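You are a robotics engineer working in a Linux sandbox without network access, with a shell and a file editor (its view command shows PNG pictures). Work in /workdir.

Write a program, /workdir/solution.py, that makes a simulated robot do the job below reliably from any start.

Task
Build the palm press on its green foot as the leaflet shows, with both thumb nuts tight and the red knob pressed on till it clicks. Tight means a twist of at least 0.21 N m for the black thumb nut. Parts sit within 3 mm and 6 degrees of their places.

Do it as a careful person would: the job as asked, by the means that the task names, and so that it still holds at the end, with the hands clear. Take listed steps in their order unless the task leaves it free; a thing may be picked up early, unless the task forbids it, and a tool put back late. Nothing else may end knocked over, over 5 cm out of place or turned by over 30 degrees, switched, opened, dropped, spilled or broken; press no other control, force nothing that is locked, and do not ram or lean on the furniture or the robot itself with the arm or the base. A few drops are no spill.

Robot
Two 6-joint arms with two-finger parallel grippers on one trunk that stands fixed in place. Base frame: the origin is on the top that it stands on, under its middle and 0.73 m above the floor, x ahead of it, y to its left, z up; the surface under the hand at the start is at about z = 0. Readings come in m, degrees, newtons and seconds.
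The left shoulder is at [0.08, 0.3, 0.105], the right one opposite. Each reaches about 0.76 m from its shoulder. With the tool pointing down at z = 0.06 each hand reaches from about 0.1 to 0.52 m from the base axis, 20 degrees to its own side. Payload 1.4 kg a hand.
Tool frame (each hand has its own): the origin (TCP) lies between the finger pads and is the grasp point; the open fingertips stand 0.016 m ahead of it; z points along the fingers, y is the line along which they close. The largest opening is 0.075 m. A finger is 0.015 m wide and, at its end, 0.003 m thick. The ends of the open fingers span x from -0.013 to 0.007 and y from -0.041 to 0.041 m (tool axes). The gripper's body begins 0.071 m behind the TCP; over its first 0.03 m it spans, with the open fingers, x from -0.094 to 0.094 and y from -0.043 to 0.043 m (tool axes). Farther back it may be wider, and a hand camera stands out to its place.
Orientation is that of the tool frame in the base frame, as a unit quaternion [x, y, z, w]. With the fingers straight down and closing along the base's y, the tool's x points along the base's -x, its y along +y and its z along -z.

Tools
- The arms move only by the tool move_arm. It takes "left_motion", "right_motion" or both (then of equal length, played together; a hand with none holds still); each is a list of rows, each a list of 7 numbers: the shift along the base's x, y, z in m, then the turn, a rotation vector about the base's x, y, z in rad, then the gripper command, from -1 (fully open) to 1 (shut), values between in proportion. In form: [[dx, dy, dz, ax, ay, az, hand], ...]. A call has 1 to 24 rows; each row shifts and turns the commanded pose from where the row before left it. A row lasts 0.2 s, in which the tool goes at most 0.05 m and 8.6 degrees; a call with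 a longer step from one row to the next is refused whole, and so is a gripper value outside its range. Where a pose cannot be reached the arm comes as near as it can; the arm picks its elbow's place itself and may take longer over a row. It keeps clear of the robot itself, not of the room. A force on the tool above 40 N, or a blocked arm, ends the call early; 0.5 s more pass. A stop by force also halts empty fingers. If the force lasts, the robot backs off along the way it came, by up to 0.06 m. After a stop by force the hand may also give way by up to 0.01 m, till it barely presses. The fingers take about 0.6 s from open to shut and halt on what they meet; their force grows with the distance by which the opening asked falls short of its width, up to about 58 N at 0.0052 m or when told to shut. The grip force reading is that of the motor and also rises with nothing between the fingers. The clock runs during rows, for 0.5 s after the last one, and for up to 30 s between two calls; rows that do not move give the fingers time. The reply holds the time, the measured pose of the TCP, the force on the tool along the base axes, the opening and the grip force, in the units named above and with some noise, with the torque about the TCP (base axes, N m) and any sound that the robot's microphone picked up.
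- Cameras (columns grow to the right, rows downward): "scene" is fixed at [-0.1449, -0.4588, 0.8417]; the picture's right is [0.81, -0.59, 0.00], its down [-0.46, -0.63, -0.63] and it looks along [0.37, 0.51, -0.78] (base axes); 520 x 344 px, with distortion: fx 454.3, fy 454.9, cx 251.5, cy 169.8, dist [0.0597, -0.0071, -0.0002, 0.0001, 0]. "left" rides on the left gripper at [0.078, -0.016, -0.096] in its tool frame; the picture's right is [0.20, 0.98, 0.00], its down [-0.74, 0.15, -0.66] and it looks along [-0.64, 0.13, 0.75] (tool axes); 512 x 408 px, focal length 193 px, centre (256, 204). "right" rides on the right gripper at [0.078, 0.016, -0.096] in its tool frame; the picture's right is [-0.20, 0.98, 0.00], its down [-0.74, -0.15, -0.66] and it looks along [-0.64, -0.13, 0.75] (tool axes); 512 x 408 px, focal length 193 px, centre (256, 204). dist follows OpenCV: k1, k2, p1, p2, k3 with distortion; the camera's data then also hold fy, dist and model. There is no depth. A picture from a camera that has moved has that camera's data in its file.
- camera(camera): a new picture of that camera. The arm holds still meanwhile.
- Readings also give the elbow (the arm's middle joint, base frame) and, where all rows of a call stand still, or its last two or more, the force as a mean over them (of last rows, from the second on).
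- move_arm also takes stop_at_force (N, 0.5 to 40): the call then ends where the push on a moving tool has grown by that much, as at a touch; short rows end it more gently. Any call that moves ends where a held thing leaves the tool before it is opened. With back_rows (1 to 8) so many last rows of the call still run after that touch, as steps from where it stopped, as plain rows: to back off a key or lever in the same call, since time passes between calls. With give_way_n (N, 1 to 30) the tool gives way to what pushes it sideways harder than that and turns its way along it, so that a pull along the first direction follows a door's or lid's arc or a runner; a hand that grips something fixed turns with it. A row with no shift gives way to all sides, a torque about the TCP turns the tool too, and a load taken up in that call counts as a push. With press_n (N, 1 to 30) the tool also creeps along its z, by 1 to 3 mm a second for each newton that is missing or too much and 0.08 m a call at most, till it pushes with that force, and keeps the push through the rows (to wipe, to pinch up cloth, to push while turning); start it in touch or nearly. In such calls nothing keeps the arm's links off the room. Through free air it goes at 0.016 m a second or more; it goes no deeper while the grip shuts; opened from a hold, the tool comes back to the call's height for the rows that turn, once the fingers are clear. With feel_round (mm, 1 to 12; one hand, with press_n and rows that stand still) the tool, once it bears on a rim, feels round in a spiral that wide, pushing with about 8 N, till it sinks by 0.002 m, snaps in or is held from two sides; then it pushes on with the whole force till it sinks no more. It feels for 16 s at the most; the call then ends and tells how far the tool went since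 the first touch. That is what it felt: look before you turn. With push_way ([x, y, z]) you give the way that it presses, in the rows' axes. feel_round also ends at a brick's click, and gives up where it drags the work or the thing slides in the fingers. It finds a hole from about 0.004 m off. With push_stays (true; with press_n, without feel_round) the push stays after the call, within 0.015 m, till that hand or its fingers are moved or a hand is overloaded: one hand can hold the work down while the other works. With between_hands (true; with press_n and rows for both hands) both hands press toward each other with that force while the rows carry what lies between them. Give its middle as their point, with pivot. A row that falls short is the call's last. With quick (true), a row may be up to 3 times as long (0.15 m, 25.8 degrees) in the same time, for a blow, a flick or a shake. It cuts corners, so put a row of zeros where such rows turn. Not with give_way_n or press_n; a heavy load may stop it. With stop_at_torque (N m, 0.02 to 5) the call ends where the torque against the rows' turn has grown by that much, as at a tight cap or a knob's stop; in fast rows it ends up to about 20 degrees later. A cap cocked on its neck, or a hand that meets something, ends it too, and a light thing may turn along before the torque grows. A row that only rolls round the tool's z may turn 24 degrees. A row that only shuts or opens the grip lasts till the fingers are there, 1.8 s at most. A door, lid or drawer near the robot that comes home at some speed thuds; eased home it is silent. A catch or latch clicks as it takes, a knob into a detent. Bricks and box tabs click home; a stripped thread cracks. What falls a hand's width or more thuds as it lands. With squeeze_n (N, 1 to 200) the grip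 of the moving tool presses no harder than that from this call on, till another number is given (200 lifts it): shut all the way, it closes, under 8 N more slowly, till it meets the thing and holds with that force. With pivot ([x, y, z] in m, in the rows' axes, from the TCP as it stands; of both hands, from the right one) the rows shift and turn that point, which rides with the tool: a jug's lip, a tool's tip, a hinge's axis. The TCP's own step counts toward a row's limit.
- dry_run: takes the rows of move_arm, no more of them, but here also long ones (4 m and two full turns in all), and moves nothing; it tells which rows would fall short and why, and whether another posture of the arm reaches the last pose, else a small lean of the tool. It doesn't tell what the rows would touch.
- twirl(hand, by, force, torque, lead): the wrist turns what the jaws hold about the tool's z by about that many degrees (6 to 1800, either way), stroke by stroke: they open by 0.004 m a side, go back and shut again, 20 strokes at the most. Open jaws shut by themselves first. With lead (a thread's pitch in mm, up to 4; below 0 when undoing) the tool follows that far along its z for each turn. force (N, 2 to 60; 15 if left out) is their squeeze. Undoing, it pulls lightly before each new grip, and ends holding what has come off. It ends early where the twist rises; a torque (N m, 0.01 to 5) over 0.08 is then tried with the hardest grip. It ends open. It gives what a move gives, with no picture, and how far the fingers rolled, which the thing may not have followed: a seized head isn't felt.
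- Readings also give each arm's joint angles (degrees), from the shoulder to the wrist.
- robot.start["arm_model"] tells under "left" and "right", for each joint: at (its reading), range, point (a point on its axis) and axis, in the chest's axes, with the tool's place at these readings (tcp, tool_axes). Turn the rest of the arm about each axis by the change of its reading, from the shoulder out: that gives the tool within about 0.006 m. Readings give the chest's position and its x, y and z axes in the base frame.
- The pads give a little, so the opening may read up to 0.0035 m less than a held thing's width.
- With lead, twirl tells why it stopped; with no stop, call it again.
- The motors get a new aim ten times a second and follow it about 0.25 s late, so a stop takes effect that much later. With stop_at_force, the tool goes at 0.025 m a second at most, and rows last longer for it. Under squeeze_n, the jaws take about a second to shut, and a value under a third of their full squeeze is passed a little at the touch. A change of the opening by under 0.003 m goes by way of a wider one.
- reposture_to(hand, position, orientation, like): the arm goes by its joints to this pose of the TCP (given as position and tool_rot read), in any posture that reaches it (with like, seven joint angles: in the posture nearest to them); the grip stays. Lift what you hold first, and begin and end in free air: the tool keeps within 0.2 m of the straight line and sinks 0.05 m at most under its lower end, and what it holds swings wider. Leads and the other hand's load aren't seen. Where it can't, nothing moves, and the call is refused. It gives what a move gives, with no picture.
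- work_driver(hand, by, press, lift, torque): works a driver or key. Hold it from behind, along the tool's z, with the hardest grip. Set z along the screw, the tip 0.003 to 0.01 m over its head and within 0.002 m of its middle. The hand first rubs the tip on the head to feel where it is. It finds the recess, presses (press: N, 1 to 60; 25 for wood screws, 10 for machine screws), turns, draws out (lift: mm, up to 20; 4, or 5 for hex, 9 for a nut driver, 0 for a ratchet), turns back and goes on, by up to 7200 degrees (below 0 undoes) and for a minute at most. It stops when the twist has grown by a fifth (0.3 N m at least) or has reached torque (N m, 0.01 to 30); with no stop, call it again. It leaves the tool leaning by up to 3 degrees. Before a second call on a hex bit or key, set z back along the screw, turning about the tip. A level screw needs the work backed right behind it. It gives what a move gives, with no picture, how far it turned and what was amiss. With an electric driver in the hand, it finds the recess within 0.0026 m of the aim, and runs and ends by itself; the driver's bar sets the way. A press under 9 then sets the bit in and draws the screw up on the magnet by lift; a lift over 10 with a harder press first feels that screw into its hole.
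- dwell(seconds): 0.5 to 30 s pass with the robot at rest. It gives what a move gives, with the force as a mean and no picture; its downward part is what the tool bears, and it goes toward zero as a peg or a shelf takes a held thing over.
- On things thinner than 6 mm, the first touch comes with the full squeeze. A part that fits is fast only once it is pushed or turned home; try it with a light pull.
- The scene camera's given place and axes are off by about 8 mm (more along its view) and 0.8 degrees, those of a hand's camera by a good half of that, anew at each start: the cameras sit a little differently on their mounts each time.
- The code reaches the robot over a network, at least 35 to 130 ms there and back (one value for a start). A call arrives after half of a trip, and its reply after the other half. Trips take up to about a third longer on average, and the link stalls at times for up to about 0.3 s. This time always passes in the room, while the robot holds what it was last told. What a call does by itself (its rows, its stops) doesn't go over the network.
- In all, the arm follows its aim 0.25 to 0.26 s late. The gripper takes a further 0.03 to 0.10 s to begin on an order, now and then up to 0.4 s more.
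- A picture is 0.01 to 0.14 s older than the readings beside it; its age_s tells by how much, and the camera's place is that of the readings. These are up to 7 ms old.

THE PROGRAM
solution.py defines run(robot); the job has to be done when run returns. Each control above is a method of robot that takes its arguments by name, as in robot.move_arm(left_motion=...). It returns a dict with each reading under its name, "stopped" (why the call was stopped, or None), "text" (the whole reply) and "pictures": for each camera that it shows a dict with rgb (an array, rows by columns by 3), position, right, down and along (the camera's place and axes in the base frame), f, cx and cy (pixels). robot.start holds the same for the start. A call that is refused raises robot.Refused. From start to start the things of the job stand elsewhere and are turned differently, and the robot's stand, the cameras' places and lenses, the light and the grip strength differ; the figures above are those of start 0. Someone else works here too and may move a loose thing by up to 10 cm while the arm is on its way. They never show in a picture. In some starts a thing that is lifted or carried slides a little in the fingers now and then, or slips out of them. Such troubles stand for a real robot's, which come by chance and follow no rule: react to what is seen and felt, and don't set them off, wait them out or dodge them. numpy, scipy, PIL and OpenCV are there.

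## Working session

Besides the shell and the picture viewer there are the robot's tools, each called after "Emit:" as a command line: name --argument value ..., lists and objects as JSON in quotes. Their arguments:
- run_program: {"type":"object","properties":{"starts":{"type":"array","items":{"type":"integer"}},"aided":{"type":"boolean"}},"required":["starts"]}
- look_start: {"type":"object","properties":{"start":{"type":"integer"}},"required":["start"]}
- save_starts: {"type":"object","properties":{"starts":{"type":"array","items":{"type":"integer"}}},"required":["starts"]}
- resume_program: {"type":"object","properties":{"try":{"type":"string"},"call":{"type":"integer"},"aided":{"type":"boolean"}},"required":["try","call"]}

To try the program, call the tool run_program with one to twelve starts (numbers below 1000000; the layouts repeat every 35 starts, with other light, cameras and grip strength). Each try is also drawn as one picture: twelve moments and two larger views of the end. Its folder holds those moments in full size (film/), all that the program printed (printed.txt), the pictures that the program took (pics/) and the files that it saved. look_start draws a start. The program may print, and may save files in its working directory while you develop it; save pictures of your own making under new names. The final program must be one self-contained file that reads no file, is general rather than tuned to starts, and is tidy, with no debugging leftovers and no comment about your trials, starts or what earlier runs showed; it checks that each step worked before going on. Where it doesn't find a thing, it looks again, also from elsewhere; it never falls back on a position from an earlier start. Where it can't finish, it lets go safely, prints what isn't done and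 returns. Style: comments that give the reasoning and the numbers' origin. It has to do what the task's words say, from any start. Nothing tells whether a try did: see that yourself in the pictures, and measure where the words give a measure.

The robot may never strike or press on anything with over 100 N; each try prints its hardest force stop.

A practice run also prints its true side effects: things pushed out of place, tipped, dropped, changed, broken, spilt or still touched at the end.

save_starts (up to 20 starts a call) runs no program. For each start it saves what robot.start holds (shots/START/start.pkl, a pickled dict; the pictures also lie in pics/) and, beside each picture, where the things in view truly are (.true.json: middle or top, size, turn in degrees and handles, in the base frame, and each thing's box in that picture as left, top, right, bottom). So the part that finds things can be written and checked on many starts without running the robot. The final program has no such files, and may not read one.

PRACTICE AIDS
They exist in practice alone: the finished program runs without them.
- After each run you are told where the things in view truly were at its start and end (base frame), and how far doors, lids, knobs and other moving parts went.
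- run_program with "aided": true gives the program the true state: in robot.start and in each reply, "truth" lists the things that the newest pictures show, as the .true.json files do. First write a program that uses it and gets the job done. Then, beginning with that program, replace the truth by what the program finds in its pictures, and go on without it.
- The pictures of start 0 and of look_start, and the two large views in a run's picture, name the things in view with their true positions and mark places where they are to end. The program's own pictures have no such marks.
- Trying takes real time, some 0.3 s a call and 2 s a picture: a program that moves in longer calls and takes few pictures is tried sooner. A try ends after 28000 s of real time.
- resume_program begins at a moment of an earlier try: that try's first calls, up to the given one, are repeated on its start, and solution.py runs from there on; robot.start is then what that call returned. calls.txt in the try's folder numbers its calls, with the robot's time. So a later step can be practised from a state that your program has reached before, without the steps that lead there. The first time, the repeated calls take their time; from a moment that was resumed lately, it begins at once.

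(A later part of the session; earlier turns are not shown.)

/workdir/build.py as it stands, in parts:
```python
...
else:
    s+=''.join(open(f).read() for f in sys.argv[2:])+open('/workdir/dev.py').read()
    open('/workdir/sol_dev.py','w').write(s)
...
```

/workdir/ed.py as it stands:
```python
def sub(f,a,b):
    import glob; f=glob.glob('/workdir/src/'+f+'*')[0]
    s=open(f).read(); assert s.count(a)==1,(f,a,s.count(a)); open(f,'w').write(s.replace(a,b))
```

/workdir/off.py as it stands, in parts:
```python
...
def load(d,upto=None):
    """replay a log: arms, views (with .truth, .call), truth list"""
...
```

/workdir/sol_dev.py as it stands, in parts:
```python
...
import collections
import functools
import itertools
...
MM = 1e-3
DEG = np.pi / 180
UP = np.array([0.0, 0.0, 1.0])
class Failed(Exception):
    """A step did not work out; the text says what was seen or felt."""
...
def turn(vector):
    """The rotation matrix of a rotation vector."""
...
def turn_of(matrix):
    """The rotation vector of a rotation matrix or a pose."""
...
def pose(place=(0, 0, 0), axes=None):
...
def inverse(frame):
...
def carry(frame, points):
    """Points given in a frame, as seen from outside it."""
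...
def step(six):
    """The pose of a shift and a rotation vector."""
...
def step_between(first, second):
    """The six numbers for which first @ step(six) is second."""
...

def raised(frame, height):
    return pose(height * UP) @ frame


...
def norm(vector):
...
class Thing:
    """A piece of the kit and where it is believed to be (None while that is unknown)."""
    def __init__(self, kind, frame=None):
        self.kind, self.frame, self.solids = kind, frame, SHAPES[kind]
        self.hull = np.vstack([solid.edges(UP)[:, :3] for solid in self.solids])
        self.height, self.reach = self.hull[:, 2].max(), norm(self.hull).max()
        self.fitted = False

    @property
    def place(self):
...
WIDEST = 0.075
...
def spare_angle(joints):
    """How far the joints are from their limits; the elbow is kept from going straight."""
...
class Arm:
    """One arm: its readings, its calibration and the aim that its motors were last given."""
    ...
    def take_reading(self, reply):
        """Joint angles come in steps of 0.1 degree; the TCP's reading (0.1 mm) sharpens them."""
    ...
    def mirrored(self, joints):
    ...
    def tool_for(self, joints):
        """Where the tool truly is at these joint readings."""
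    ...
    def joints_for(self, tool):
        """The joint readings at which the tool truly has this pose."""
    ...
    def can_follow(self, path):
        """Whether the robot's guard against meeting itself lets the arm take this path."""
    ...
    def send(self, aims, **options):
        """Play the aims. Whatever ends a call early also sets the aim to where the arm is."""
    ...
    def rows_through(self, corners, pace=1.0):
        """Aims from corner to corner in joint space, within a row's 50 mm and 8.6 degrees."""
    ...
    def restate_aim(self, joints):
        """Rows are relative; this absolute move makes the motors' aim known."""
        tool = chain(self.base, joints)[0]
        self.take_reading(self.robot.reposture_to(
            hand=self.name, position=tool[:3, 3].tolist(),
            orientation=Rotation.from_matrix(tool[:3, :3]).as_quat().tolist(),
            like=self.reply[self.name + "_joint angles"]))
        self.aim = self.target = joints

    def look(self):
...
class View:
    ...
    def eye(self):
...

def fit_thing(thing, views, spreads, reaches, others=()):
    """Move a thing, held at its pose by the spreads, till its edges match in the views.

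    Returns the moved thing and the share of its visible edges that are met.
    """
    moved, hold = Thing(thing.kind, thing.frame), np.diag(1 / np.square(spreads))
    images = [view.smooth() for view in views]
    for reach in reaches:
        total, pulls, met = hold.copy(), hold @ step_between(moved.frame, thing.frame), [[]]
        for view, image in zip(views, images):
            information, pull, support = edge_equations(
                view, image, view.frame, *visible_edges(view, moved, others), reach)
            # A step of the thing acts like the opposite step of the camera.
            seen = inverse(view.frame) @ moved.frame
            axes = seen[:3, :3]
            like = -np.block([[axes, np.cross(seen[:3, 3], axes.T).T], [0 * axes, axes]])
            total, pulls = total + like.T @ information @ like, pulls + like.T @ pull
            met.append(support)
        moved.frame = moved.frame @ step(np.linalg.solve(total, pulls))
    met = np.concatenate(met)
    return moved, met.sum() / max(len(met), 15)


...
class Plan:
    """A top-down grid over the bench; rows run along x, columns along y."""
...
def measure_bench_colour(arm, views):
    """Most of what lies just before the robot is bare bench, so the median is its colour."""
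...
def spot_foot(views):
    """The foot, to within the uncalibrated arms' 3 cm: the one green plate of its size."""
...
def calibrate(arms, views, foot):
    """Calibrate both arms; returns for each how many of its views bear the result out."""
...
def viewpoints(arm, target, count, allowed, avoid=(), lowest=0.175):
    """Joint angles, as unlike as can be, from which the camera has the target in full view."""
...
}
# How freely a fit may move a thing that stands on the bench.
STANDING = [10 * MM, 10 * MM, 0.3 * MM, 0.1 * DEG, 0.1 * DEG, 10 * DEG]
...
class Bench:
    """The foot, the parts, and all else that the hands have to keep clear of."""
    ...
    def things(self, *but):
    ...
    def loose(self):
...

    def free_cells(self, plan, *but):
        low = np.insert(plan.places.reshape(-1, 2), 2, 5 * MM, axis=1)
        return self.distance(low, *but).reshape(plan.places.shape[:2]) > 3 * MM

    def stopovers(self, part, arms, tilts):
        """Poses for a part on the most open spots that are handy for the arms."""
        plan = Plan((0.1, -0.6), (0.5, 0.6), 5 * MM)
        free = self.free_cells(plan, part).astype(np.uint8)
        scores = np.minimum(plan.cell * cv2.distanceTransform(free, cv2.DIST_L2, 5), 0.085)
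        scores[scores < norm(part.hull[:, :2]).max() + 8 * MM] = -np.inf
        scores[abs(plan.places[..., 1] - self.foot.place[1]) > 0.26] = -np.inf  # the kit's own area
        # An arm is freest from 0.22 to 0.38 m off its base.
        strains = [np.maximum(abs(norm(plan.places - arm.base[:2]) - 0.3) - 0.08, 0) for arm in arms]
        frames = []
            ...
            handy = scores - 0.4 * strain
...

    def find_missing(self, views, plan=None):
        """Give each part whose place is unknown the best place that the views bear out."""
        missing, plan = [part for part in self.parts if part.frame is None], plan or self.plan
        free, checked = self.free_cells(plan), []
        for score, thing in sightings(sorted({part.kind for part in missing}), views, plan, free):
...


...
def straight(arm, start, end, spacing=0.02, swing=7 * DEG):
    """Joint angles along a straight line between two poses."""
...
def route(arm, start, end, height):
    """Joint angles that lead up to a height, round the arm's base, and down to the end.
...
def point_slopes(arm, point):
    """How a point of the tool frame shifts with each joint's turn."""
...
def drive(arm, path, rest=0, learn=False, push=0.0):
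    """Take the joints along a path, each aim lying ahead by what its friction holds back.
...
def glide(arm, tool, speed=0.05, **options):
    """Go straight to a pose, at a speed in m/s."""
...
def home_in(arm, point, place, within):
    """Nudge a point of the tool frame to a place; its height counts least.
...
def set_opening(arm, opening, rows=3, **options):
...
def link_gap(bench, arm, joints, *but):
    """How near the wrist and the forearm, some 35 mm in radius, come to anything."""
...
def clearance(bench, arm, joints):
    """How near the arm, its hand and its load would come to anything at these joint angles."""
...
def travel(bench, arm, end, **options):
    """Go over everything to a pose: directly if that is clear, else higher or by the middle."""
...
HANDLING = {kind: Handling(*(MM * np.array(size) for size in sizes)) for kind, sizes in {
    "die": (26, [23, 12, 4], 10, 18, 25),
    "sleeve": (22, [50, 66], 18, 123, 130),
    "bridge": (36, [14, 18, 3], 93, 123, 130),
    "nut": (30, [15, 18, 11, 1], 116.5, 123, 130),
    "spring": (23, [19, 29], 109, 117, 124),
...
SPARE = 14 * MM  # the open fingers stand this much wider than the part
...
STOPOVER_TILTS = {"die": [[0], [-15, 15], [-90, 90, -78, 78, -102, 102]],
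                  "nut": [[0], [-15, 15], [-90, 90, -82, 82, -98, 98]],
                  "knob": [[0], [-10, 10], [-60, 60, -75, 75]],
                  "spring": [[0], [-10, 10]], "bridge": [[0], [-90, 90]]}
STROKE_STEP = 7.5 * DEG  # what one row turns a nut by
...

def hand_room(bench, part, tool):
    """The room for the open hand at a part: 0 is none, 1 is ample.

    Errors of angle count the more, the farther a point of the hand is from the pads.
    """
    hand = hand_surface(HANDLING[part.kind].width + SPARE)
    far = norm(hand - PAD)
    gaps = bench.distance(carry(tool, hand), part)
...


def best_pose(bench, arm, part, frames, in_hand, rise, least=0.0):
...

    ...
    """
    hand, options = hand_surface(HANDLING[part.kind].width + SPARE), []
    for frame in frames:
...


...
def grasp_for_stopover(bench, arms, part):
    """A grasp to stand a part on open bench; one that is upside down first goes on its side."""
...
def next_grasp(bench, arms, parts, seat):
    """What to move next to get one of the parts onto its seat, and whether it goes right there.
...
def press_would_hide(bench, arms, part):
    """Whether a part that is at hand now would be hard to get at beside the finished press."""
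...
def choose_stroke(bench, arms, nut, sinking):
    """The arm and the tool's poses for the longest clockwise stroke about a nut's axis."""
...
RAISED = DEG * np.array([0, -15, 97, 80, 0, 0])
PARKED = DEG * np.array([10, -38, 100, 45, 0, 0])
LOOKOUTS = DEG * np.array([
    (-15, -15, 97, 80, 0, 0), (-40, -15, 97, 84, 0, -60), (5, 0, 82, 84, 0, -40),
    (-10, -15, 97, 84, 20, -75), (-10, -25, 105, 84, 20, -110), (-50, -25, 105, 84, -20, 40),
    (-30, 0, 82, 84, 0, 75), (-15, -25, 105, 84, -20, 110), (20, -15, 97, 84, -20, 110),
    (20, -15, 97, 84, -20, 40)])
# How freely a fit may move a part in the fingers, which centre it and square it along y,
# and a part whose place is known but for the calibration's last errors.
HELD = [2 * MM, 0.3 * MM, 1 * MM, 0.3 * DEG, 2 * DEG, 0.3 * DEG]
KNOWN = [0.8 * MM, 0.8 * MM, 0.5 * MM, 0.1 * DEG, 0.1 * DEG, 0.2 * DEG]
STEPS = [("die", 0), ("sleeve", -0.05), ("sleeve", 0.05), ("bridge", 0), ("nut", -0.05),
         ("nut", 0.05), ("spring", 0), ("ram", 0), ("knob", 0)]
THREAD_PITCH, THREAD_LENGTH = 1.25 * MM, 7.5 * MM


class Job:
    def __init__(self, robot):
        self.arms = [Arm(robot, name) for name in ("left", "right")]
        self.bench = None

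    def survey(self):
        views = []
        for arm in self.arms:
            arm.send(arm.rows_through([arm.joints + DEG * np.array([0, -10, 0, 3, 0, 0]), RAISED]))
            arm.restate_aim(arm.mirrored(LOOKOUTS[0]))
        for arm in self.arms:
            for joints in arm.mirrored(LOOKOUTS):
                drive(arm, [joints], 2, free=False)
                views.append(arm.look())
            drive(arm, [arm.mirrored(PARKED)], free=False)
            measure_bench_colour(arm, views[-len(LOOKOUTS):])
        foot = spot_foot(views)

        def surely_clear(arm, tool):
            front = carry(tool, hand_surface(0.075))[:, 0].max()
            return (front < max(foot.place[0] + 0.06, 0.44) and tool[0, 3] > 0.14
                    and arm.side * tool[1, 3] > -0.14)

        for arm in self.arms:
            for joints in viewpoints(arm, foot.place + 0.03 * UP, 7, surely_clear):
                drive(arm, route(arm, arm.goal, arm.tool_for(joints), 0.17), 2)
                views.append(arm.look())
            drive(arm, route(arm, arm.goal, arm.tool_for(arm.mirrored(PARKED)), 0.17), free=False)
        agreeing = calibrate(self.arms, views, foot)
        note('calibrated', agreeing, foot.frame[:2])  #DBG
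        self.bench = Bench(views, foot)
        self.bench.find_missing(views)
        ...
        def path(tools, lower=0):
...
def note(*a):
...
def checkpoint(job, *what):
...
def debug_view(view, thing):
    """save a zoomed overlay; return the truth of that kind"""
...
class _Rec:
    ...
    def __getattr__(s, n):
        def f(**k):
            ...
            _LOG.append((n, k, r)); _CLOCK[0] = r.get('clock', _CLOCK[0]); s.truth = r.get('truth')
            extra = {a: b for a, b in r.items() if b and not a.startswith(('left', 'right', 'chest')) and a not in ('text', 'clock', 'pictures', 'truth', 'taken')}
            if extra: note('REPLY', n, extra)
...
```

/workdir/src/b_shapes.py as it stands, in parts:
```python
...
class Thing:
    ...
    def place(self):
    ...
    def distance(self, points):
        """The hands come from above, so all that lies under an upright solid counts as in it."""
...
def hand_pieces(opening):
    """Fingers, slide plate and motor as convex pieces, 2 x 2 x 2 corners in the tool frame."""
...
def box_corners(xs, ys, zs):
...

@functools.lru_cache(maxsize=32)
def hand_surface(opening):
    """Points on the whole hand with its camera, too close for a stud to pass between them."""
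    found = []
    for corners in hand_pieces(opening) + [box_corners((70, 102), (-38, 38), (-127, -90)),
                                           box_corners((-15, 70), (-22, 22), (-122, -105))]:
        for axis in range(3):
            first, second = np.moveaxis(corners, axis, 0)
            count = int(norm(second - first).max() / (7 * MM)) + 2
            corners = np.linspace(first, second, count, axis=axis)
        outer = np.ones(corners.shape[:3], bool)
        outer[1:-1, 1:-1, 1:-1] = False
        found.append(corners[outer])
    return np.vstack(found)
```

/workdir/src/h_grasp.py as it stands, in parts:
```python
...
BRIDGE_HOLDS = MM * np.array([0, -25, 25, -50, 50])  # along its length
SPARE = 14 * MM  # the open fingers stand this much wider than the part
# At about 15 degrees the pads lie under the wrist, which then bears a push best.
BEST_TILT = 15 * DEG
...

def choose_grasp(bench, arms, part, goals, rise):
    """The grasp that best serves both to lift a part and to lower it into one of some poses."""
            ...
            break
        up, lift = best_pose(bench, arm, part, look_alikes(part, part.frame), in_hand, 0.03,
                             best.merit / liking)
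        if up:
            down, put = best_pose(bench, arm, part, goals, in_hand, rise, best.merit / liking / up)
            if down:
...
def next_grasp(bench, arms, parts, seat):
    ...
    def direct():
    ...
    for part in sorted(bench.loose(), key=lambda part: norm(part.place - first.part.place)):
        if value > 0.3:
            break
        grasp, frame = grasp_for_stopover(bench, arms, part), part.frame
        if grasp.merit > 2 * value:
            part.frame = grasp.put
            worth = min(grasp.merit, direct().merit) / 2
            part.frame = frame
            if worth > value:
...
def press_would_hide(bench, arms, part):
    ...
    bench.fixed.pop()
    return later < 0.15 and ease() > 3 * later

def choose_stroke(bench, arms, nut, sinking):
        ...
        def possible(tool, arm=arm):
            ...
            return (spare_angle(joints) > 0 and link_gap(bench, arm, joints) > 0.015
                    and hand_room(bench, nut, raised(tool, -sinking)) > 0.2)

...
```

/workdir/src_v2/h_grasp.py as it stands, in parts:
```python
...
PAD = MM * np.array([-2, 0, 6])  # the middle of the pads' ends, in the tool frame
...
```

```bash
cd /workdir && export OMP_NUM_THREADS=1 OPENBLAS_NUM_THREADS=1 && python3 - <<'E'
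import sys; sys.path.insert(0,'/workdir')
from ed import sub
s=open('src/b_shapes.py').read()
a=s.index('@functools.lru_cache')
s=s[:a]+'''@functools.lru_cache(maxsize=32)
def hand_surface(*openings):
    """Points on the whole hand at some openings, too close for a stud to pass between them."""
    rails = box_corners((-94, 6), (-43, 43), (-71, -58))
    camera = box_corners((70, 102), (-38, 38), (-127, -90))
    bracket = box_corners((-15, 70), (-22, 22), (-122, -105))
    found = []
    for corners in sum(map(hand_pieces, openings), [rails, camera, bracket]):
        for axis in range(3):
            first, second = np.moveaxis(corners, axis, 0)
            count = int(norm(second - first).max() / (7 * MM)) + 2
            corners = np.linspace(first, second, count, axis=axis)
        outer = np.ones(corners.shape[:3], bool)
        outer[1:-1, 1:-1, 1:-1] = False
        found.append(corners[outer])
    return np.unique(np.vstack(found).round(4), axis=0)


'''
open('src/b_shapes.py','w').write(s)
sub('h','''def hand_room(bench, part, tool):
    """The room for the open hand at a part: 0 is none, 1 is ample.
''','''def hand_round(part):
    """Points on the hand, both shut on a part and open round it."""
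    width = HANDLING[part.kind].width
    return hand_surface(width, width + SPARE)


def hand_room(bench, part, tool):
    """The room for the hand at a part: 0 is none, 1 is ample.
''')
sub('h','''    hand = hand_surface(HANDLING[part.kind].width + SPARE)
    far''','''    hand = hand_round(part)
    far''')
sub('h','hand, options = hand_surface(HANDLING[part.kind].width + SPARE), []','hand, options = hand_round(part), []')
sub('f','''    def free_cells(self, plan, *but):
        low = np.insert(plan.places.reshape(-1, 2), 2, 5 * MM, axis=1)
        return self.distance(low, *but).reshape(plan.places.shape[:2]) > 3 * MM
''','''    def free_cells(self, plan, height, *but):
        points = np.insert(plan.places.reshape(-1, 2), 2, height, axis=1)
        return (self.distance(points, *but) > 3 * MM).reshape(plan.places.shape[:2]).astype(np.uint8)
''')
sub('f','''        free = self.free_cells(plan, part).astype(np.uint8)
        scores = np.minimum(plan.cell * cv2.distanceTransform(free, cv2.DIST_L2, 5), 0.085)
        scores[scores < norm(part.hull[:, :2]).max() + 8 * MM] = -np.inf
''','''        low, high = (plan.cell * cv2.distanceTransform(self.free_cells(plan, height, part),
                                                       cv2.DIST_L2, 5) for height in (0.005, 0.07))
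        scores = np.minimum(low, 0.06) + np.minimum(high, 0.12)  # the hand is wider at the top
        scores[low < norm(part.hull[:, :2]).max() + 12 * MM] = -np.inf
''')
sub('f','self.free_cells(plan), []','self.free_cells(plan, 5 * MM), []')
E
python3 build.py x e2.py; python3 -c "
from off import *
print(len(hand_surface(.03)),len(hand_surface(.03,.044)))
arms,b=pickle.load(open('tmp/B5.pkl','rb'))
print([(p.kind,(p.place[:2]/MM).round()) for p in b.parts])"; (python3 t6.py $(seq 0 17) > tmp/o1 & python3 t6.py $(seq 18 34) > tmp/o2; wait); cat tmp/o1 tmp/o2 | awk 'NF>2'
```

```text
3948 5628
[('bridge', array([ 243., -312.])), ('die', array([134., 133.])), ('knob', array([ 252., -145.])), ('nut', array([152., 252.])), ('sleeve', array([333.,  23.])), ('ram', array([ 89., -23.])), ('spring', array([268., -75.])), ('sleeve', array([234., 270.])), ('nut', array([165.,  60.]))]
0 15s br 53r14/10|sp 60l29/-30|ra 49r86/30
1 18s ra 48r86/30
2 7s ra 48l86/30
3 7s br 59r14/20|ra 49l86/30
4 9s ra 49r86/30
5 20s EARLY nu  4r18/40[190. -90.]|EARLY nu 90[ 280. -195.]|ra 49r86/30
6 31s sl 97>[100. -75.]|di 59l23/-30|ra 49l86/30
7 10s ra 49r86/30
8 8s ra 49r86/30
9 16s di 58l23/-30|br 10l18/0>[290. 240.]|ra 49l86/30
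10 13s di 84>[100. -35.]|ra 47r86/30
11 9s ra 51l86/20
12 35s ra 97>[100.   5.]|di 59l23/-30|br 65>[ 280. -300.]|ra 49r86/30
13 14s sp 51l29/-20|ra 51l86/20
14 15s di 60l23/-30|ra 49l86/30
15 11s ra 49l86/30
16 39s nu 29l15/-10|ra 49l86/30
17 15s ra 48r86/30
18 14s di 43l23/-20|ra 49r86/30
19 12s ra 49r86/30
20 42s EARLY nu 53l18/30[ 235. -165.]|sl 97>[100.  30.]|di 59l23/-30|ra 49r86/30
21 24s EARLY nu 38l18/0[100. -35.]|sp 32r29/-10|ra 49r86/30
22 41s EARLY nu 71[135. -95.]|ra 97>[ 195. -140.]|di 49l23/-20|ra 49l86/30
23 22s sl 97>[100. -70.]|br 54r14/-30>[100. -75.]|br 60r14/10|ra 39r86/30
24 6s ra 49r86/30
25 13s di 31l23/-30|sl 47r66/40|nu 37l18/-40|ra 48r86/50
26 8s ra 49r86/30
27 26s sl 97>[245. 420.]|br 36l14/10|ra 49l86/30
28 11s ra 48l86/30
29 18s EARLY nu 78[310. 150.]|ra 49r86/30
30 7s ra 51l86/20
31 13s di 97>[140. -75.]|ra 48r86/50
32 19s nu 46l18/-20|ra 49r86/30
33 48s di 96>[100. -70.]|di 59l23/-30|ra 49r86/30
34 17s ra 49r86/30
```

```bash
cd /workdir && export OMP_NUM_THREADS=1 OPENBLAS_NUM_THREADS=1 && python3 - <<'E'
import sys; sys.path.insert(0,'/workdir')
from ed import sub
sub('b','def hand_surface(*openings):\n    """Points on the whole hand at some openings,','def hand_surface(opening):\n    """Points on the whole hand with its camera,')
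sub('b','sum(map(hand_pieces, openings), [rails, camera, bracket])','hand_pieces(opening) + [rails, camera, bracket]')
sub('b','(7 * MM)) + 2','(8 * MM)) + 2')
s=open('src/h_grasp.py').read()
a=s.index('def hand_round'); b=s.index('def choose_grasp')
s=s[:a]+'''@functools.lru_cache(maxsize=None)
def hand_round(kind, spare):
    """Points on the hand, open round a part and shut on it, and their distance from the pads."""
    shut = hand_surface(HANDLING[kind].width)
    points = np.vstack([hand_surface(HANDLING[kind].width + spare),
                        shut[(shut[:, 2] < -15 * MM) & (shut[:, 2] > -58 * MM)]])
    return points, norm(points - PAD)


def hand_room(bench, part, tool, spare):
    """The room for the hand at a part: 0 is none, 1 is ample.

    Errors of angle count the more, the farther a point of the hand is from the pads.
    """
    hand, far = hand_round(part.kind, spare)
    gaps = bench.distance(carry(tool, hand), part)
    return ((gaps - 0.5 * MM - 0.02 * far) / (2.5 * MM + 0.09 * far)).min()


def best_pose(bench, arm, part, frames, in_hand, rise, spare, least=0.0):
    """Of some poses, the best to hold a part in, and up to a height above it.

    Returns (merit, pose). A merit of 1 means ample room for hand and joints; what does not
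    beat the least one is passed over.
    """
    hand, options = hand_round(part.kind, spare)[0], []
    for frame in frames:
        tool = frame @ inverse(in_hand)
        if (hand @ tool[2, :3]).min() + tool[2, 3] < 0:
            continue
        low, high = arm.joints_for(tool), arm.joints_for(raised(tool, rise))
        reach = min(spare_angle(low), spare_angle(high)) / (6 * DEG) + 0.2
        ease = 1 - 0.03 * abs(low[5]) - 0.1 * abs(low[4]) - abs(tool[2, 1])
        if any(abs(low - joints).max() < 12 * DEG for joints in arm.barred):
            ease *= 0.2
        options.append((min(reach, ease), frame, tool, low))
    best = 0, None
    for bound, frame, tool, low in sorted(options, key=lambda option: -option[0]):
        if bound <= max(best[0], least):
            break
        room = hand_room(bench, part, tool, spare)
        if room > 0:
            room = min(room, link_gap(bench, arm, low, part) / 0.02)
        merit = bound * min(1, np.tanh(1.5 * room) / 0.9)
        if merit > max(best[0], least):
            best = merit, frame
    return best


'''+s[b:]
open('src/h_grasp.py','w').write(s)
sub('h','''in_hand, 0.03,
                             best.merit / liking)''','''in_hand, 0.03,
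                             SPARE, best.merit / liking)''')
sub('h','''goals, in_hand, rise, best.merit / liking / up)''','''goals, in_hand, rise, RELEASE,
                                  best.merit / liking / up)''')
sub('h','''SPARE = 14 * MM  # the open fingers stand this much wider than the part
''','''SPARE, RELEASE = 14 * MM, 8 * MM  # the opening beyond a part's width, to take it and to let go
''')
sub('h','raised(tool, -sinking)) > 0.2','raised(tool, -sinking), SPARE) > 0.25')
sub('h','''        if grasp.merit > 2 * value:
            part.frame = grasp.put
            worth = min(grasp.merit, direct().merit) / 2
''','''        share = 0.2 if part.kind == "ram" else 0.5  # a detour is a risk, the more with the tall ram
        if share * grasp.merit > value:
            part.frame = grasp.put
            worth = share * min(grasp.merit, direct().merit)
''')
sub('h','''    return later < 0.15 and ease() > 3 * later''','''    return later < 0.15 and ease() > max(3 * later, 0.08)''')
sub('h','if value > 0.3:','if value > 0.25:')
sub('f','plan = Plan((0.1, -0.6), (0.5, 0.6), 5 * MM)','plan = Plan((-0.05, -0.7), (0.6, 0.7), 5 * MM)')
sub('f','''        scores[abs(plan.places[..., 1] - self.foot.place[1]) > 0.26] = -np.inf  # the kit's own area
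''','''        x, y = plan.places[..., 0], plan.places[..., 1] - self.foot.place[1]
        scores[(x < 0.1) | (y > 0.22) | (y < -0.32)] = -np.inf  # keep to the kit's own area
''')
E
python3 build.py x e2.py; (python3 t6.py $(seq 0 17) > tmp/o1 & python3 t6.py $(seq 18 34) > tmp/o2; wait); cat tmp/o1 tmp/o2 | awk 'NF>2'
```

```text
0 12s br 55r14/10|sp 60l29/-30
3 5s br 60r14/20
5 17s EARLY nu 91[ 305. -245.]|nu 44l18/-40
6 6s di 25l23/-10
9 13s br 23l18/0>[290. 240.]
10 11s di 79>[205. -90.]
12 8s di 32r23/-20|br 66>[ 275. -360.]
13 9s sp 55l29/-20
16 13s nu 40l15/-10
18 10s di 52l23/-20
20 27s EARLY nu 59l18/30[ 235. -165.]|sl 98>[145. -25.]
21 18s EARLY nu 47l18/0[140.  40.]|sp 43r29/-10
22 17s EARLY nu 76[105. 100.]|di 80>[ 175. -110.]
23 16s sl 97>[115. -75.]|br 58r14/-30>[ 110. -515.]|ra 50r86/30
25 10s di 36l23/-30|sl 48r66/40|nu 43l18/-40
27 12s di 37r23/-30|br 36l14/10
29 11s EARLY nu 82[310. 150.]
31 9s di 97>[135. -70.]
32 12s nu 51l18/-20
33 6s di 28r23/-30
```

```bash
cd /workdir && export OMP_NUM_THREADS=1 OPENBLAS_NUM_THREADS=1 && python3 - <<'E'
import sys; sys.path.insert(0,'/workdir')
from ed import sub
sub('a','''def raised(frame''','''def step_outside(frame):
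    """The matrix that restates a small step of a frame as a step outside it."""
    axes = frame[:3, :3]
    return np.block([[axes, np.cross(frame[:3, 3], axes.T).T], [0 * axes, axes]])


def raised(frame''')
sub('d','''def fit_thing(thing, views, spreads, reaches, others=()):
    """Move a thing, held at its pose by the spreads, till its edges match in the views.

    Returns the moved thing and the share of its visible edges that are met.
    """
    moved, hold = Thing(thing.kind, thing.frame), np.diag(1 / np.square(spreads))
''','''def fit_thing(thing, views, spreads, reaches, others=(), about=None):
    """Move a thing till its edges match in the views.

    The spreads hold it at its pose; they are about its middle unless a frame is given.
    Returns the moved thing and the share of its visible edges that are met.
    """
    moved = Thing(thing.kind, thing.frame)
    hold = step_outside(inverse(pose(thing.middle) if about is None else about) @ thing.frame)
    hold = hold.T @ np.diag(1 / np.square(spreads)) @ hold
''')
sub('d','''            # A step of the thing acts like the opposite step of the camera.
            seen = inverse(view.frame) @ moved.frame
            axes = seen[:3, :3]
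            like = -np.block([[axes, np.cross(seen[:3, 3], axes.T).T], [0 * axes, axes]])
''','''            # A step of the thing acts like the opposite step of the camera.
            like = -step_outside(inverse(view.frame) @ moved.frame)
''')
sub('c','''        self.take_reading(self.robot.reposture_to(
            hand=self.name, position=tool[:3, 3].tolist(),
            orientation=Rotation.from_matrix(tool[:3, :3]).as_quat().tolist(),
            like=self.reply[self.name + "_joint angles"]))
        self.aim = self.target = joints
''','''        with contextlib.suppress(self.robot.Refused):  # close to the robot's body it declines
            self.take_reading(self.robot.reposture_to(
                hand=self.name, position=tool[:3, 3].tolist(),
                orientation=Rotation.from_matrix(tool[:3, :3]).as_quat().tolist(),
                like=self.reply[self.name + "_joint angles"]))
            self.aim = self.target = joints

    def grips(self, part):
        """Whether the shut fingers stand at the part's width, less what the pads give."""
        return abs(self.opening + 1.5 * MM - HANDLING[part.kind].width) < 3 * MM
''')
sub('a','import functools','import contextlib\nimport functools')
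sub('b','''        self.fitted = False
''','''        self.fitted = False
        self.lost_near = None
''')
s=open('src/i_job.py').read()
a=s.index('# How freely a fit')
s=s[:a]+'''# How freely a fit may move a part in the fingers, which centre it and square it along y,
# and a part whose place is known but for the calibration's last errors.
HELD = [1.5 * MM, 0.3 * MM, 1.5 * MM, 0.3 * DEG, 2 * DEG, 0.3 * DEG]
KNOWN = [0.8 * MM, 0.8 * MM, 0.5 * MM, 0.1 * DEG, 0.1 * DEG, 0.2 * DEG]
WELL_MET = 0.2  # a part that is there has a third or more of its edges met, bare bench a tenth

# The leaflet's steps: the part, and how far along the foot its seat lies.
STEPS = [("die", 0), ("sleeve", -0.05), ("sleeve", 0.05), ("bridge", 0), ("nut", -0.05),
         ("nut", 0.05), ("spring", 0), ("ram", 0), ("knob", 0)]
RECEIVERS = {"nut": "bridge", "spring": "bridge", "ram": "bridge", "knob": "ram"}  # else the foot
THREAD_PITCH, THREAD_LENGTH = 1.25 * MM, 7.5 * MM
# Joint friction alone reads as a twist of up to 0.12 N m. A squeeze of 15 N slips at about
# 0.23 N m, so it runs a nut down without harm. Tight is the task's 0.21, that friction and a margin.
SEATED_TWIST, TIGHT_TWIST, RUNNING_SQUEEZE, FULL_SQUEEZE = 0.17, 0.4, 15, 200


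class Job:
    """The two arms at work on the bench, one at a time while the other is parked."""

    def __init__(self, robot):
        self.arms = [Arm(robot, name) for name in ("left", "right")]
        self.arm = self.arms[0]
        self.bench = None

    def park(self):
        parked = self.arm.mirrored(PARKED)
        if abs(self.arm.aim - parked).max() > 5 * DEG:
            travel(self.bench, self.arm, self.arm.tool_for(parked))

    def use(self, arm):
        if arm is not self.arm:
            self.park()
            self.arm = arm

    # ------------------------------------------------------------ looking

    def survey(self):
        """Look over the bench, calibrate the arms on the foot, and find the parts."""
        views = []
        for arm in self.arms:
            arm.send(arm.rows_through([arm.joints + DEG * np.array([0, -10, 0, 3, 0, 0]), RAISED]))
            arm.restate_aim(arm.mirrored(LOOKOUTS[0]))
        for arm in self.arms:
            for joints in arm.mirrored(LOOKOUTS):
                drive(arm, [joints], rest=2)
                views.append(arm.look())
            drive(arm, [arm.mirrored(PARKED)])
            measure_bench_colour(arm, views[-len(LOOKOUTS):])
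        foot = spot_foot(views)

        def surely_clear(arm, joints):
            tool = arm.tool_for(joints)
            front = carry(tool, hand_surface(WIDEST))[:, 0].max()
            return (front < max(foot.place[0] + 0.06, 0.44) and tool[0, 3] > 0.14
                    and arm.side * tool[1, 3] > -0.14)

        for arm in self.arms:
            for joints in viewpoints(arm, foot.place + 0.03 * UP, 7, surely_clear):
                path = route(arm, arm.goal, arm.tool_for(joints), 0.17)
                if arm.can_follow(path):
                    drive(arm, path, rest=2, learn=True)
                    views.append(arm.look())
            drive(arm, route(arm, arm.goal, arm.tool_for(arm.mirrored(PARKED)), 0.17))
        agreeing = calibrate(self.arms, views, foot)
        note('calibrated', agreeing, foot.frame[:2])  #DBG
        self.bench = Bench(views, foot)
        self.bench.find_missing(views)

    def search(self):
        """Look for the parts whose place is unknown: first where they were, then all over."""
        bench, views = self.bench, []
        missing = [part for part in bench.parts if part.frame is None]
        spots = [part.lost_near * (1, 1, 0) for part in missing if part.lost_near is not None]
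        spots += [np.array([x, bench.foot.place[1] + y, 0]) for x in (0.42, 0.14, 0.28)
                  for y in (0.09, -0.09, 0.27, -0.27)]
        for spot in spots:
            if all(part.frame is not None for part in bench.parts):
                return
            self.use(min(self.arms, key=lambda arm: abs(norm(spot - arm.base) - 0.33)))
            set_opening(self.arm, WIDEST, 1)
            for joints in viewpoints(self.arm, spot + 0.03 * UP, 3,
                                     lambda arm, joints: clearance(bench, arm, joints) > 0.025, lowest=0.14):
                travel(bench, self.arm, self.arm.tool_for(joints), rest=2)
                views.append(self.arm.look())
            bench.find_missing(views)
        if any(part.frame is None for part in bench.parts):
            raise Failed("not found")

    def measure(self, view, thing, spreads, reaches=(4, 3, 2, 2), about=None, start=None):
        """A thing's pose by one view, and the share of its edges that are met there."""
        moved, met = fit_thing(Thing(thing.kind, thing.frame if start is None else start), [view],
                               spreads, reaches, self.bench.things(thing), about)
        if start is None: note('measure', thing.kind, (step_between(thing.frame, moved.frame) / ([MM] * 3 + [DEG] * 3)).round(1), met, debug_view(view, moved))  #DBG
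        return moved.frame, met

    def measure_held(self, view):
        """Measure the part in the fingers; it may have slid down or swung between the pads."""
        arm, part = self.arm, self.arm.held
        pads = arm.tool @ pose(PAD)
        slides = [pose(-down * MM * UP) for down in (0, 4, 8)] + [
            pads @ step([aside * MM, 0, 0, 0, swing * DEG, 0]) @ inverse(pads)
            for aside, swing in ((-4, 0), (4, 0), (0, -7), (0, 7))]
        fits = [self.measure(view, part, HELD, (8, 6, 4, 3, 2, 2), pads,
                             slide @ arm.tool @ arm.in_hand) for slide in slides]
        part.frame, met = max(fits, key=lambda fit: fit[1] * (1.2 if fit is fits[0] else 1))
        note('held', part.kind, (step_between(arm.tool @ arm.in_hand, part.frame) / ([MM] * 3 + [DEG] * 3)).round(1), np.round([f[1] for f in fits], 2), debug_view(view, part))  #DBG
        if not arm.grips(part) or met < WELL_MET:
            raise Failed(f"the {part.kind} is not seen in the fingers")
        arm.in_hand = inverse(arm.tool) @ part.frame

    @staticmethod
    def lose(part, why):
        part.lost_near, part.frame, part.fitted = part.middle, None, False
        return Failed(f"the {part.kind} {why}")

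    # ------------------------------------------------------------ handling

    def above(self, part, tool, gap):
        """The tool's pose, raised till the fingertips are by a gap higher than the part."""
        return raised(tool, part.top + gap + 16 * MM - tool[2, 3])

    def pick(self, grasp):
        self.use(grasp.arm)
        arm, part, on_part = self.arm, grasp.part, inverse(grasp.in_hand)
        part.frame = grasp.lift
        arm.barred.append(arm.joints_for(part.frame @ on_part))
        set_opening(arm, HANDLING[part.kind].width + SPARE, 1, squeeze_n=FULL_SQUEEZE)
        travel(self.bench, arm, self.above(part, part.frame @ on_part, 0.02), rest=2, learn=True)
        part.frame, met = self.measure(arm.look(), part, STANDING, (6, 4, 3, 2, 2))
        if met < WELL_MET or norm(part.place - grasp.lift[:3, 3]) > 6 * MM:
            raise self.lose(part, "is no longer where it was")
        tool = part.frame @ on_part
        if not arm.can_follow(straight(arm, arm.goal, tool)):
            raise Failed(f"the {arm.name} arm would meet the robot at the {part.kind}")
        glide(arm, self.above(part, tool, 6 * MM), 0.04, rest=2, learn=True)
        glide(arm, tool, rest=2, learn=True)
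        home_in(arm, PAD, carry(tool, PAD), 0.7 * MM)
        arm.in_hand = inverse(arm.tool) @ part.frame
        arm.in_hand[1, 3] = 0
        set_opening(arm, 0, 4)
        note('gripped', part.kind, arm.opening / MM, arm.reply[arm.name + '_finger_force'])  #DBG
        if not arm.grips(part):
            raise self.lose(part, "was missed by the fingers")
        arm.held = part
        glide(arm, raised(arm.goal, 0.03), 0.06, rest=1)
        self.measure_held(arm.look())
        arm.barred.pop()

    def let_go(self, frame, spreads):
        """Open, draw back, and see that the part stays in this pose."""
        arm, part = self.arm, self.arm.held
        drive(arm, [arm.joints])  # a strained arm would jump as the fingers open
        arm.held, part.frame = None, frame
        set_opening(arm, HANDLING[part.kind].width + RELEASE)
        glide(arm, self.above(part, arm.goal, 0.02), rest=1)
        seen, met = self.measure(arm.look(), part, spreads, (6, 4, 3, 2, 2))
        if met < WELL_MET:
            raise self.lose(part, "has not stayed where it was put")
        return seen

    def set_down(self, frame):
        """Leave the held part on the bench; a squat one may then tip onto its nearest face."""
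        arm, part = self.arm, self.arm.held
        travel(self.bench, arm, raised(frame, 0.012) @ inverse(arm.in_hand), rest=2, learn=True)
        self.measure_held(arm.look())
        glide(arm, raised(frame, 4 * MM) @ inverse(arm.in_hand), 0.02, rest=2, learn=True)
        glide(arm, raised(frame, -MM) @ inverse(arm.in_hand), 0.01, rest=1)
        part.frame = self.let_go(frame, STANDING)

    def start_in(self, seat):
        """Bring the held part to its seat and start it there; returns the seat as it is seen.

        The part is dipped 6 mm by the shoulder alone. If it stays up on the rim, which the soft
        arm feels as a few newtons, it is lifted and dipped again a little to the side.
        """
        arm, part, bench = self.arm, self.arm.held, self.bench
        sizes = HANDLING[part.kind]
        depth, rise = sizes.entry - sizes.home, sizes.approach - sizes.home
        receiver = next(thing for thing in bench.things()
                        if thing.kind == RECEIVERS.get(part.kind, "foot"))
        travel(bench, arm, raised(seat, rise + 8 * MM) @ inverse(arm.in_hand))
        for attempt in range(9):
            if attempt % 3 == 0:
                glide(arm, raised(seat, rise) @ inverse(arm.in_hand), 0.02, rest=2,
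                      learn=attempt == 0)
                if attempt == 0: checkpoint(self, 'hover', part.kind, seat)  #DBG
                view = arm.look()
                self.measure_held(view)
                seen = self.measure(view, receiver, KNOWN)[0] @ inverse(receiver.frame) @ seat
            tip = arm.in_hand[:3, 3]
            sink = point_slopes(arm, tip)[:, 1]
            aside = turn(2.4 * attempt * UP)[0] * 0.5 * MM * np.sqrt(attempt)  # a sunflower spiral
            hover = pose(depth * UP + aside + 4 * MM * sink / sink[2]) @ seen
            glide(arm, hover @ inverse(arm.in_hand), rest=2, learn=attempt == 0)
            home_in(arm, tip, hover[:3, 3], 0.4 * MM)
            note('hover', self.short_of(seen) / MM, turn_of(arm.tool @ arm.in_hand @ inverse(seen)) / DEG)  #DBG
            drive(arm, [arm.joints - np.eye(6)[1] * down * MM / sink[2] for down in range(2, 11, 2)],
                  rest=1)
            note('tap', part.kind, attempt, self.short_of(seen) / MM, depth / MM, arm.reply[arm.name + '_wrist_force'])  #DBG
            if self.short_of(seen)[2] < depth - 3 * MM:
                return seen
        raise Failed(f"the {part.kind} does not go in")

    def short_of(self, seat):
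        return (self.arm.tool @ self.arm.in_hand - seat)[:3, 3]

    def press_on(self, seat):
        """Press the knob ever harder till it clicks, then let the spring lift the ram again."""
        arm = self.arm
        for force in range(3, 37, 3):
            if "snap" in arm.heard or "click" in arm.heard:
                break
            below = raised(seat, self.short_of(seat)[2] - 2 * MM)
            drive(arm, [arm.joints_for(below @ inverse(arm.in_hand))], rest=1, push=force)
            note('press', force, self.short_of(seat) / MM, arm.reply[arm.name + '_wrist_force'], arm.heard)  #DBG
        else:
            raise Failed("the knob has not clicked")

    def put_in(self, seat):
        arm, part = self.arm, self.arm.held
        arm.barred.append(arm.joints_for(seat @ inverse(arm.in_hand)))
        arm.heard = ""
        seen = self.start_in(seat)
        if part.kind == "knob":
            self.press_on(seen)
        for push in (0, 4, 8):
            glide(arm, raised(seen, -MM) @ inverse(arm.in_hand), 0.04, rest=1, push=push)
            note('home', part.kind, push, self.short_of(seen) / MM, arm.reply[arm.name + '_wrist_force'])  #DBG
            if self.short_of(seen)[2] > 2 * MM:
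                self.measure_held(arm.look())
            if self.short_of(seen)[2] < 2.5 * MM:
                break
        else:
            raise Failed(f"the {part.kind} sticks above its seat")
        part.fitted = True
        self.let_go(seat, KNOWN)

    def screw(self, nut):
        """Run a nut down with a light grip, then tighten it in small steps with the hardest."""
        top = HANDLING["nut"].home
        arm, stroke = choose_stroke(self.bench, self.arms, nut, nut.place[2] - top + THREAD_LENGTH)
        if len(stroke) < 5:
            raise Failed("there is no room to turn the nut")
        note('stroke', arm.name, len(stroke), np.arccos(-stroke[0][2, 2]) / DEG)  #DBG
        self.use(arm)
        opening, begun_at = HANDLING["nut"].width + SPARE, nut.place[2]

        def path(tools, lower=0.0):
            return [arm.joints_for(raised(tool, nut.place[2] - begun_at - lower)) for tool in tools]

        set_opening(arm, opening, 1)
        travel(self.bench, arm, self.above(nut, stroke[0], 0.01))
        glide(arm, stroke[0], 0.04, rest=2, learn=True)
        turns, seated, tight = 0, False, False
        while not tight and turns < 9:
            set_opening(arm, 0, 1 + 3 * seated, squeeze_n=FULL_SQUEEZE if seated else RUNNING_SQUEEZE)
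            if not arm.grips(nut):
                raise Failed("the fingers have missed the nut")
            rows = 1 if seated else len(stroke) // 2
            twists = []  #DBG
            for done in range(1, len(stroke), rows):
                tools = stroke[done:done + rows]
                # For its first turn the nut is pressed down a little, so that the thread takes.
                drive(arm, path(tools, 1.5 * MM * (turns < 1)), rest=int(seated))
                turns += len(tools) * STROKE_STEP / (2 * np.pi)
                nut.frame[2, 3] = max(begun_at - turns * THREAD_PITCH, top - THREAD_LENGTH)
                twist = arm.reply[arm.name + "_torque"][2]
                twists.append(twist)  #DBG
                if twist >= (TIGHT_TWIST if seated else SEATED_TWIST):
                    tight, seated = seated, True
                    break
            note('turned', turns, twists, arm.opening / MM, arm.reply[arm.name + '_finger_force'], (arm.tool - arm.goal)[:3, 3] / MM)  #DBG
            drive(arm, [arm.joints])
            set_opening(arm, opening, 1 + seated)
            if not tight:
                drive(arm, path(stroke[:done + rows][::-1]))
        glide(arm, self.above(nut, arm.goal, 0.02))
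        arm.restate_aim(arm.target)  # so many rows add up to an error of about half a degree
        nut.frame[2, 3] = top - THREAD_LENGTH
        seen, met = self.measure(arm.look(), nut, KNOWN)
        if not tight or met < WELL_MET:
            raise Failed("a nut has not come down tight on the bridge")

    def recover(self):
        """After a mishap: draw the hand back, and set down what it still holds."""
        arm, part = self.arm, self.arm.held
        if part and not arm.grips(part):
            part.frame, arm.held = arm.tool @ arm.in_hand, None
            print(self.lose(part, "has slipped out of the fingers"))
        if not arm.held and arm.grip == 1:
            set_opening(arm, arm.opening + RELEASE)
        glide(arm, raised(arm.tool, 0.04))
        arm.restate_aim(arm.target)
        checkpoint(self, 'trouble')  #DBG
        if arm.held:
            tilts = sum(STOPOVER_TILTS.get(part.kind, [[0]]), [])
            frame = best_pose(self.bench, arm, part, self.bench.stopovers(part, self.arms, tilts),
                              arm.in_hand, 0.03, RELEASE)[1]
            self.set_down(frame)

    def persist(self, action, *arguments):
        """Repeat an action till it reports that it is done, recovering from each mishap."""
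        trouble = None
        for _ in range(8):
            try:
                if trouble:
                    self.recover()
                    trouble = None
                self.search()
                if action(*arguments):
                    for arm in self.arms:
                        arm.barred.clear()
                    return
            except Failed as mishap:
                trouble = mishap
                print(trouble)
                note('TROUBLE', trouble)  #DBG
        raise Failed("too many mishaps")

    def bring(self, kind, seat):
        """Make one move toward getting a part of this kind onto its seat; True once it is there."""
        bench = self.bench
        if any(part.fitted and norm(part.place - seat[:3, 3]) < 3 * MM and part.kind == kind
               for part in bench.parts):
            return True
        hidden = [part for part in bench.loose() if part.kind in RECEIVERS and kind not in RECEIVERS
                  and norm(part.place - bench.foot.place) < 0.15
                  and press_would_hide(bench, self.arms, part)]
        grasp, direct = hidden and grasp_for_stopover(bench, self.arms, hidden[0]), False
        if not (grasp and grasp.merit):
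            grasp, direct = next_grasp(bench, self.arms,
                                       [part for part in bench.loose() if part.kind == kind], seat)
        note('grasp', grasp.part.kind, grasp.merit, grasp.arm.name, carry(inverse(grasp.in_hand), PAD) / MM, np.arctan2(grasp.in_hand[2, 0], -grasp.in_hand[2, 2]) / DEG, direct or grasp.put[:3, 3])  #DBG
        self.pick(grasp)
        if direct:
            self.put_in(grasp.put)
        else:
            self.set_down(grasp.put)
        return direct

    def fit(self, kind, along):
        seat = self.bench.foot.frame @ pose([along, 0, HANDLING[kind].home])
        self.persist(self.bring, kind, seat)
        if kind == "nut":
            nut = min(self.bench.parts, key=lambda part: norm(part.place - seat[:3, 3]))
            checkpoint(self, 'screw', along)  #DBG
            self.persist(lambda: self.screw(nut) or True)


'''
open('src/i_job.py','w').write(s)
E
cat > e2.py <<'E'
def run(robot):
    job = Job(robot)
    job.survey()
    for kind, x in STEPS:
        checkpoint(job, 'before', kind, x)
        job.fit(kind, x)
    checkpoint(job, 'end')
    job.park()
E
python3 - <<'E'
s=open('/workdir/dev.py').read()
s=s.replace("a not in ('text', 'clock', 'pictures', 'truth', 'taken')}","a not in ('text', 'clock', 'pictures', 'truth', 'taken') and not a.startswith(('stopped in', 'stops so', 'dry'))}")
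open('/workdir/dev.py','w').write(s)
E
python3 - <<'E'
import pickle
L=pickle.load(open('/workdir/runs/016_start4/dry.pkl','rb'))
for t in {x[2][:45]:x[2] for x in L[:40]}.values(): print(t[:300]); 
E
python3 build.py dev e2.py; python3 -m pyflakes sol_dev.py 2>&1 | head
```

```text
every row is in reach
left hand would fall short: row 17, 18, 19 (row 17: the arm would meet the robot's body; short by 0.008 m and 0.0 degrees; no clear posture reaches the last pose from here; it does with the tool turned by [8.0, 10.0, -7.0] degrees about the base axes)
left hand would fall short: row 11, 12, 13, 14, 15, 16 (row 11: the arm would meet the robot's body; short by 0.006 m and 0.0 degrees; no clear posture reaches the last pose from here; it does with the tool turned by [11.0, 28.0, 1.0] degrees about the base axes)
left hand would fall short: row 15, 16, 17, 18, 19 (row 15: the arm would meet the robot's body; short by 0.011 m and 0.0 degrees; no clear posture reaches the last pose from here; it does with the tool turned by [-19.0, -11.0, 20.0] degrees about the base axes)
left hand would fall short: row 9, 10, 11, 12, 13 (row 9: the arm would meet the robot's body; short by 0.011 m and 0.0 degrees; no clear posture reaches the last pose from here)
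left hand would fall short: row 13, 14, 15, 16, 17, 18, 19 (row 13: the arm would meet the robot's body; short by 0.006 m and 0.0 degrees; no clear posture reaches the last pose from here; it does with the tool turned by [10.0, 10.0, -4.0] degrees about the base axes)
left hand would fall short: row 5, 6, 7, 8, 9, 10, 11, 12, 13, 14 (row 5: the arm would meet the robot's body; short by 0.009 m and 0.0 degrees; no clear posture reaches the last pose from here)
left hand would fall short: row 18, 19 (row 18: the arm would meet the robot's body; short by 0.011 m and 0.0 degrees; no clear posture reaches the last pose from here; it does with the tool turned by [0.0, 15.0, -3.0] degrees about the base axes)
left hand would fall short: row 19 (row 19: the arm would meet the robot's body; short by 0.005 m and 0.0 degrees; no clear posture reaches the last pose from here; it does with the tool turned by [-10.0, 11.0, 0.0] degrees about the base axes)
left hand would fall short: row 8, 9, 10, 11 (row 8: the arm would meet the robot's body; short by 0.013 m and 0.0 degrees; no clear posture reaches the last pose from here)
left hand would fall short: row 4, 5, 6, 7, 8, 9, 10 (row 4: the arm would meet the robot's body; short by 0.04 m and 4.0 degrees; no clear posture reaches the last pose from here)
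left hand would fall short: row 7, 8, 9 (row 7: the arm would meet the robot's body; short by 0.01 m and 0.0 degrees; no clear posture reaches the last pose from here; it does with the tool turned by [-29.0, -3.0, -9.0] degrees about the base axes)
left hand would fall short: row 6, 7, 8, 9, 10, 11 (row 6: the arm would meet the robot's body; short by 0.006 m and 0.0 degrees; no clear posture reaches the last pose from here)
python3.13: No module named pyflakes
```

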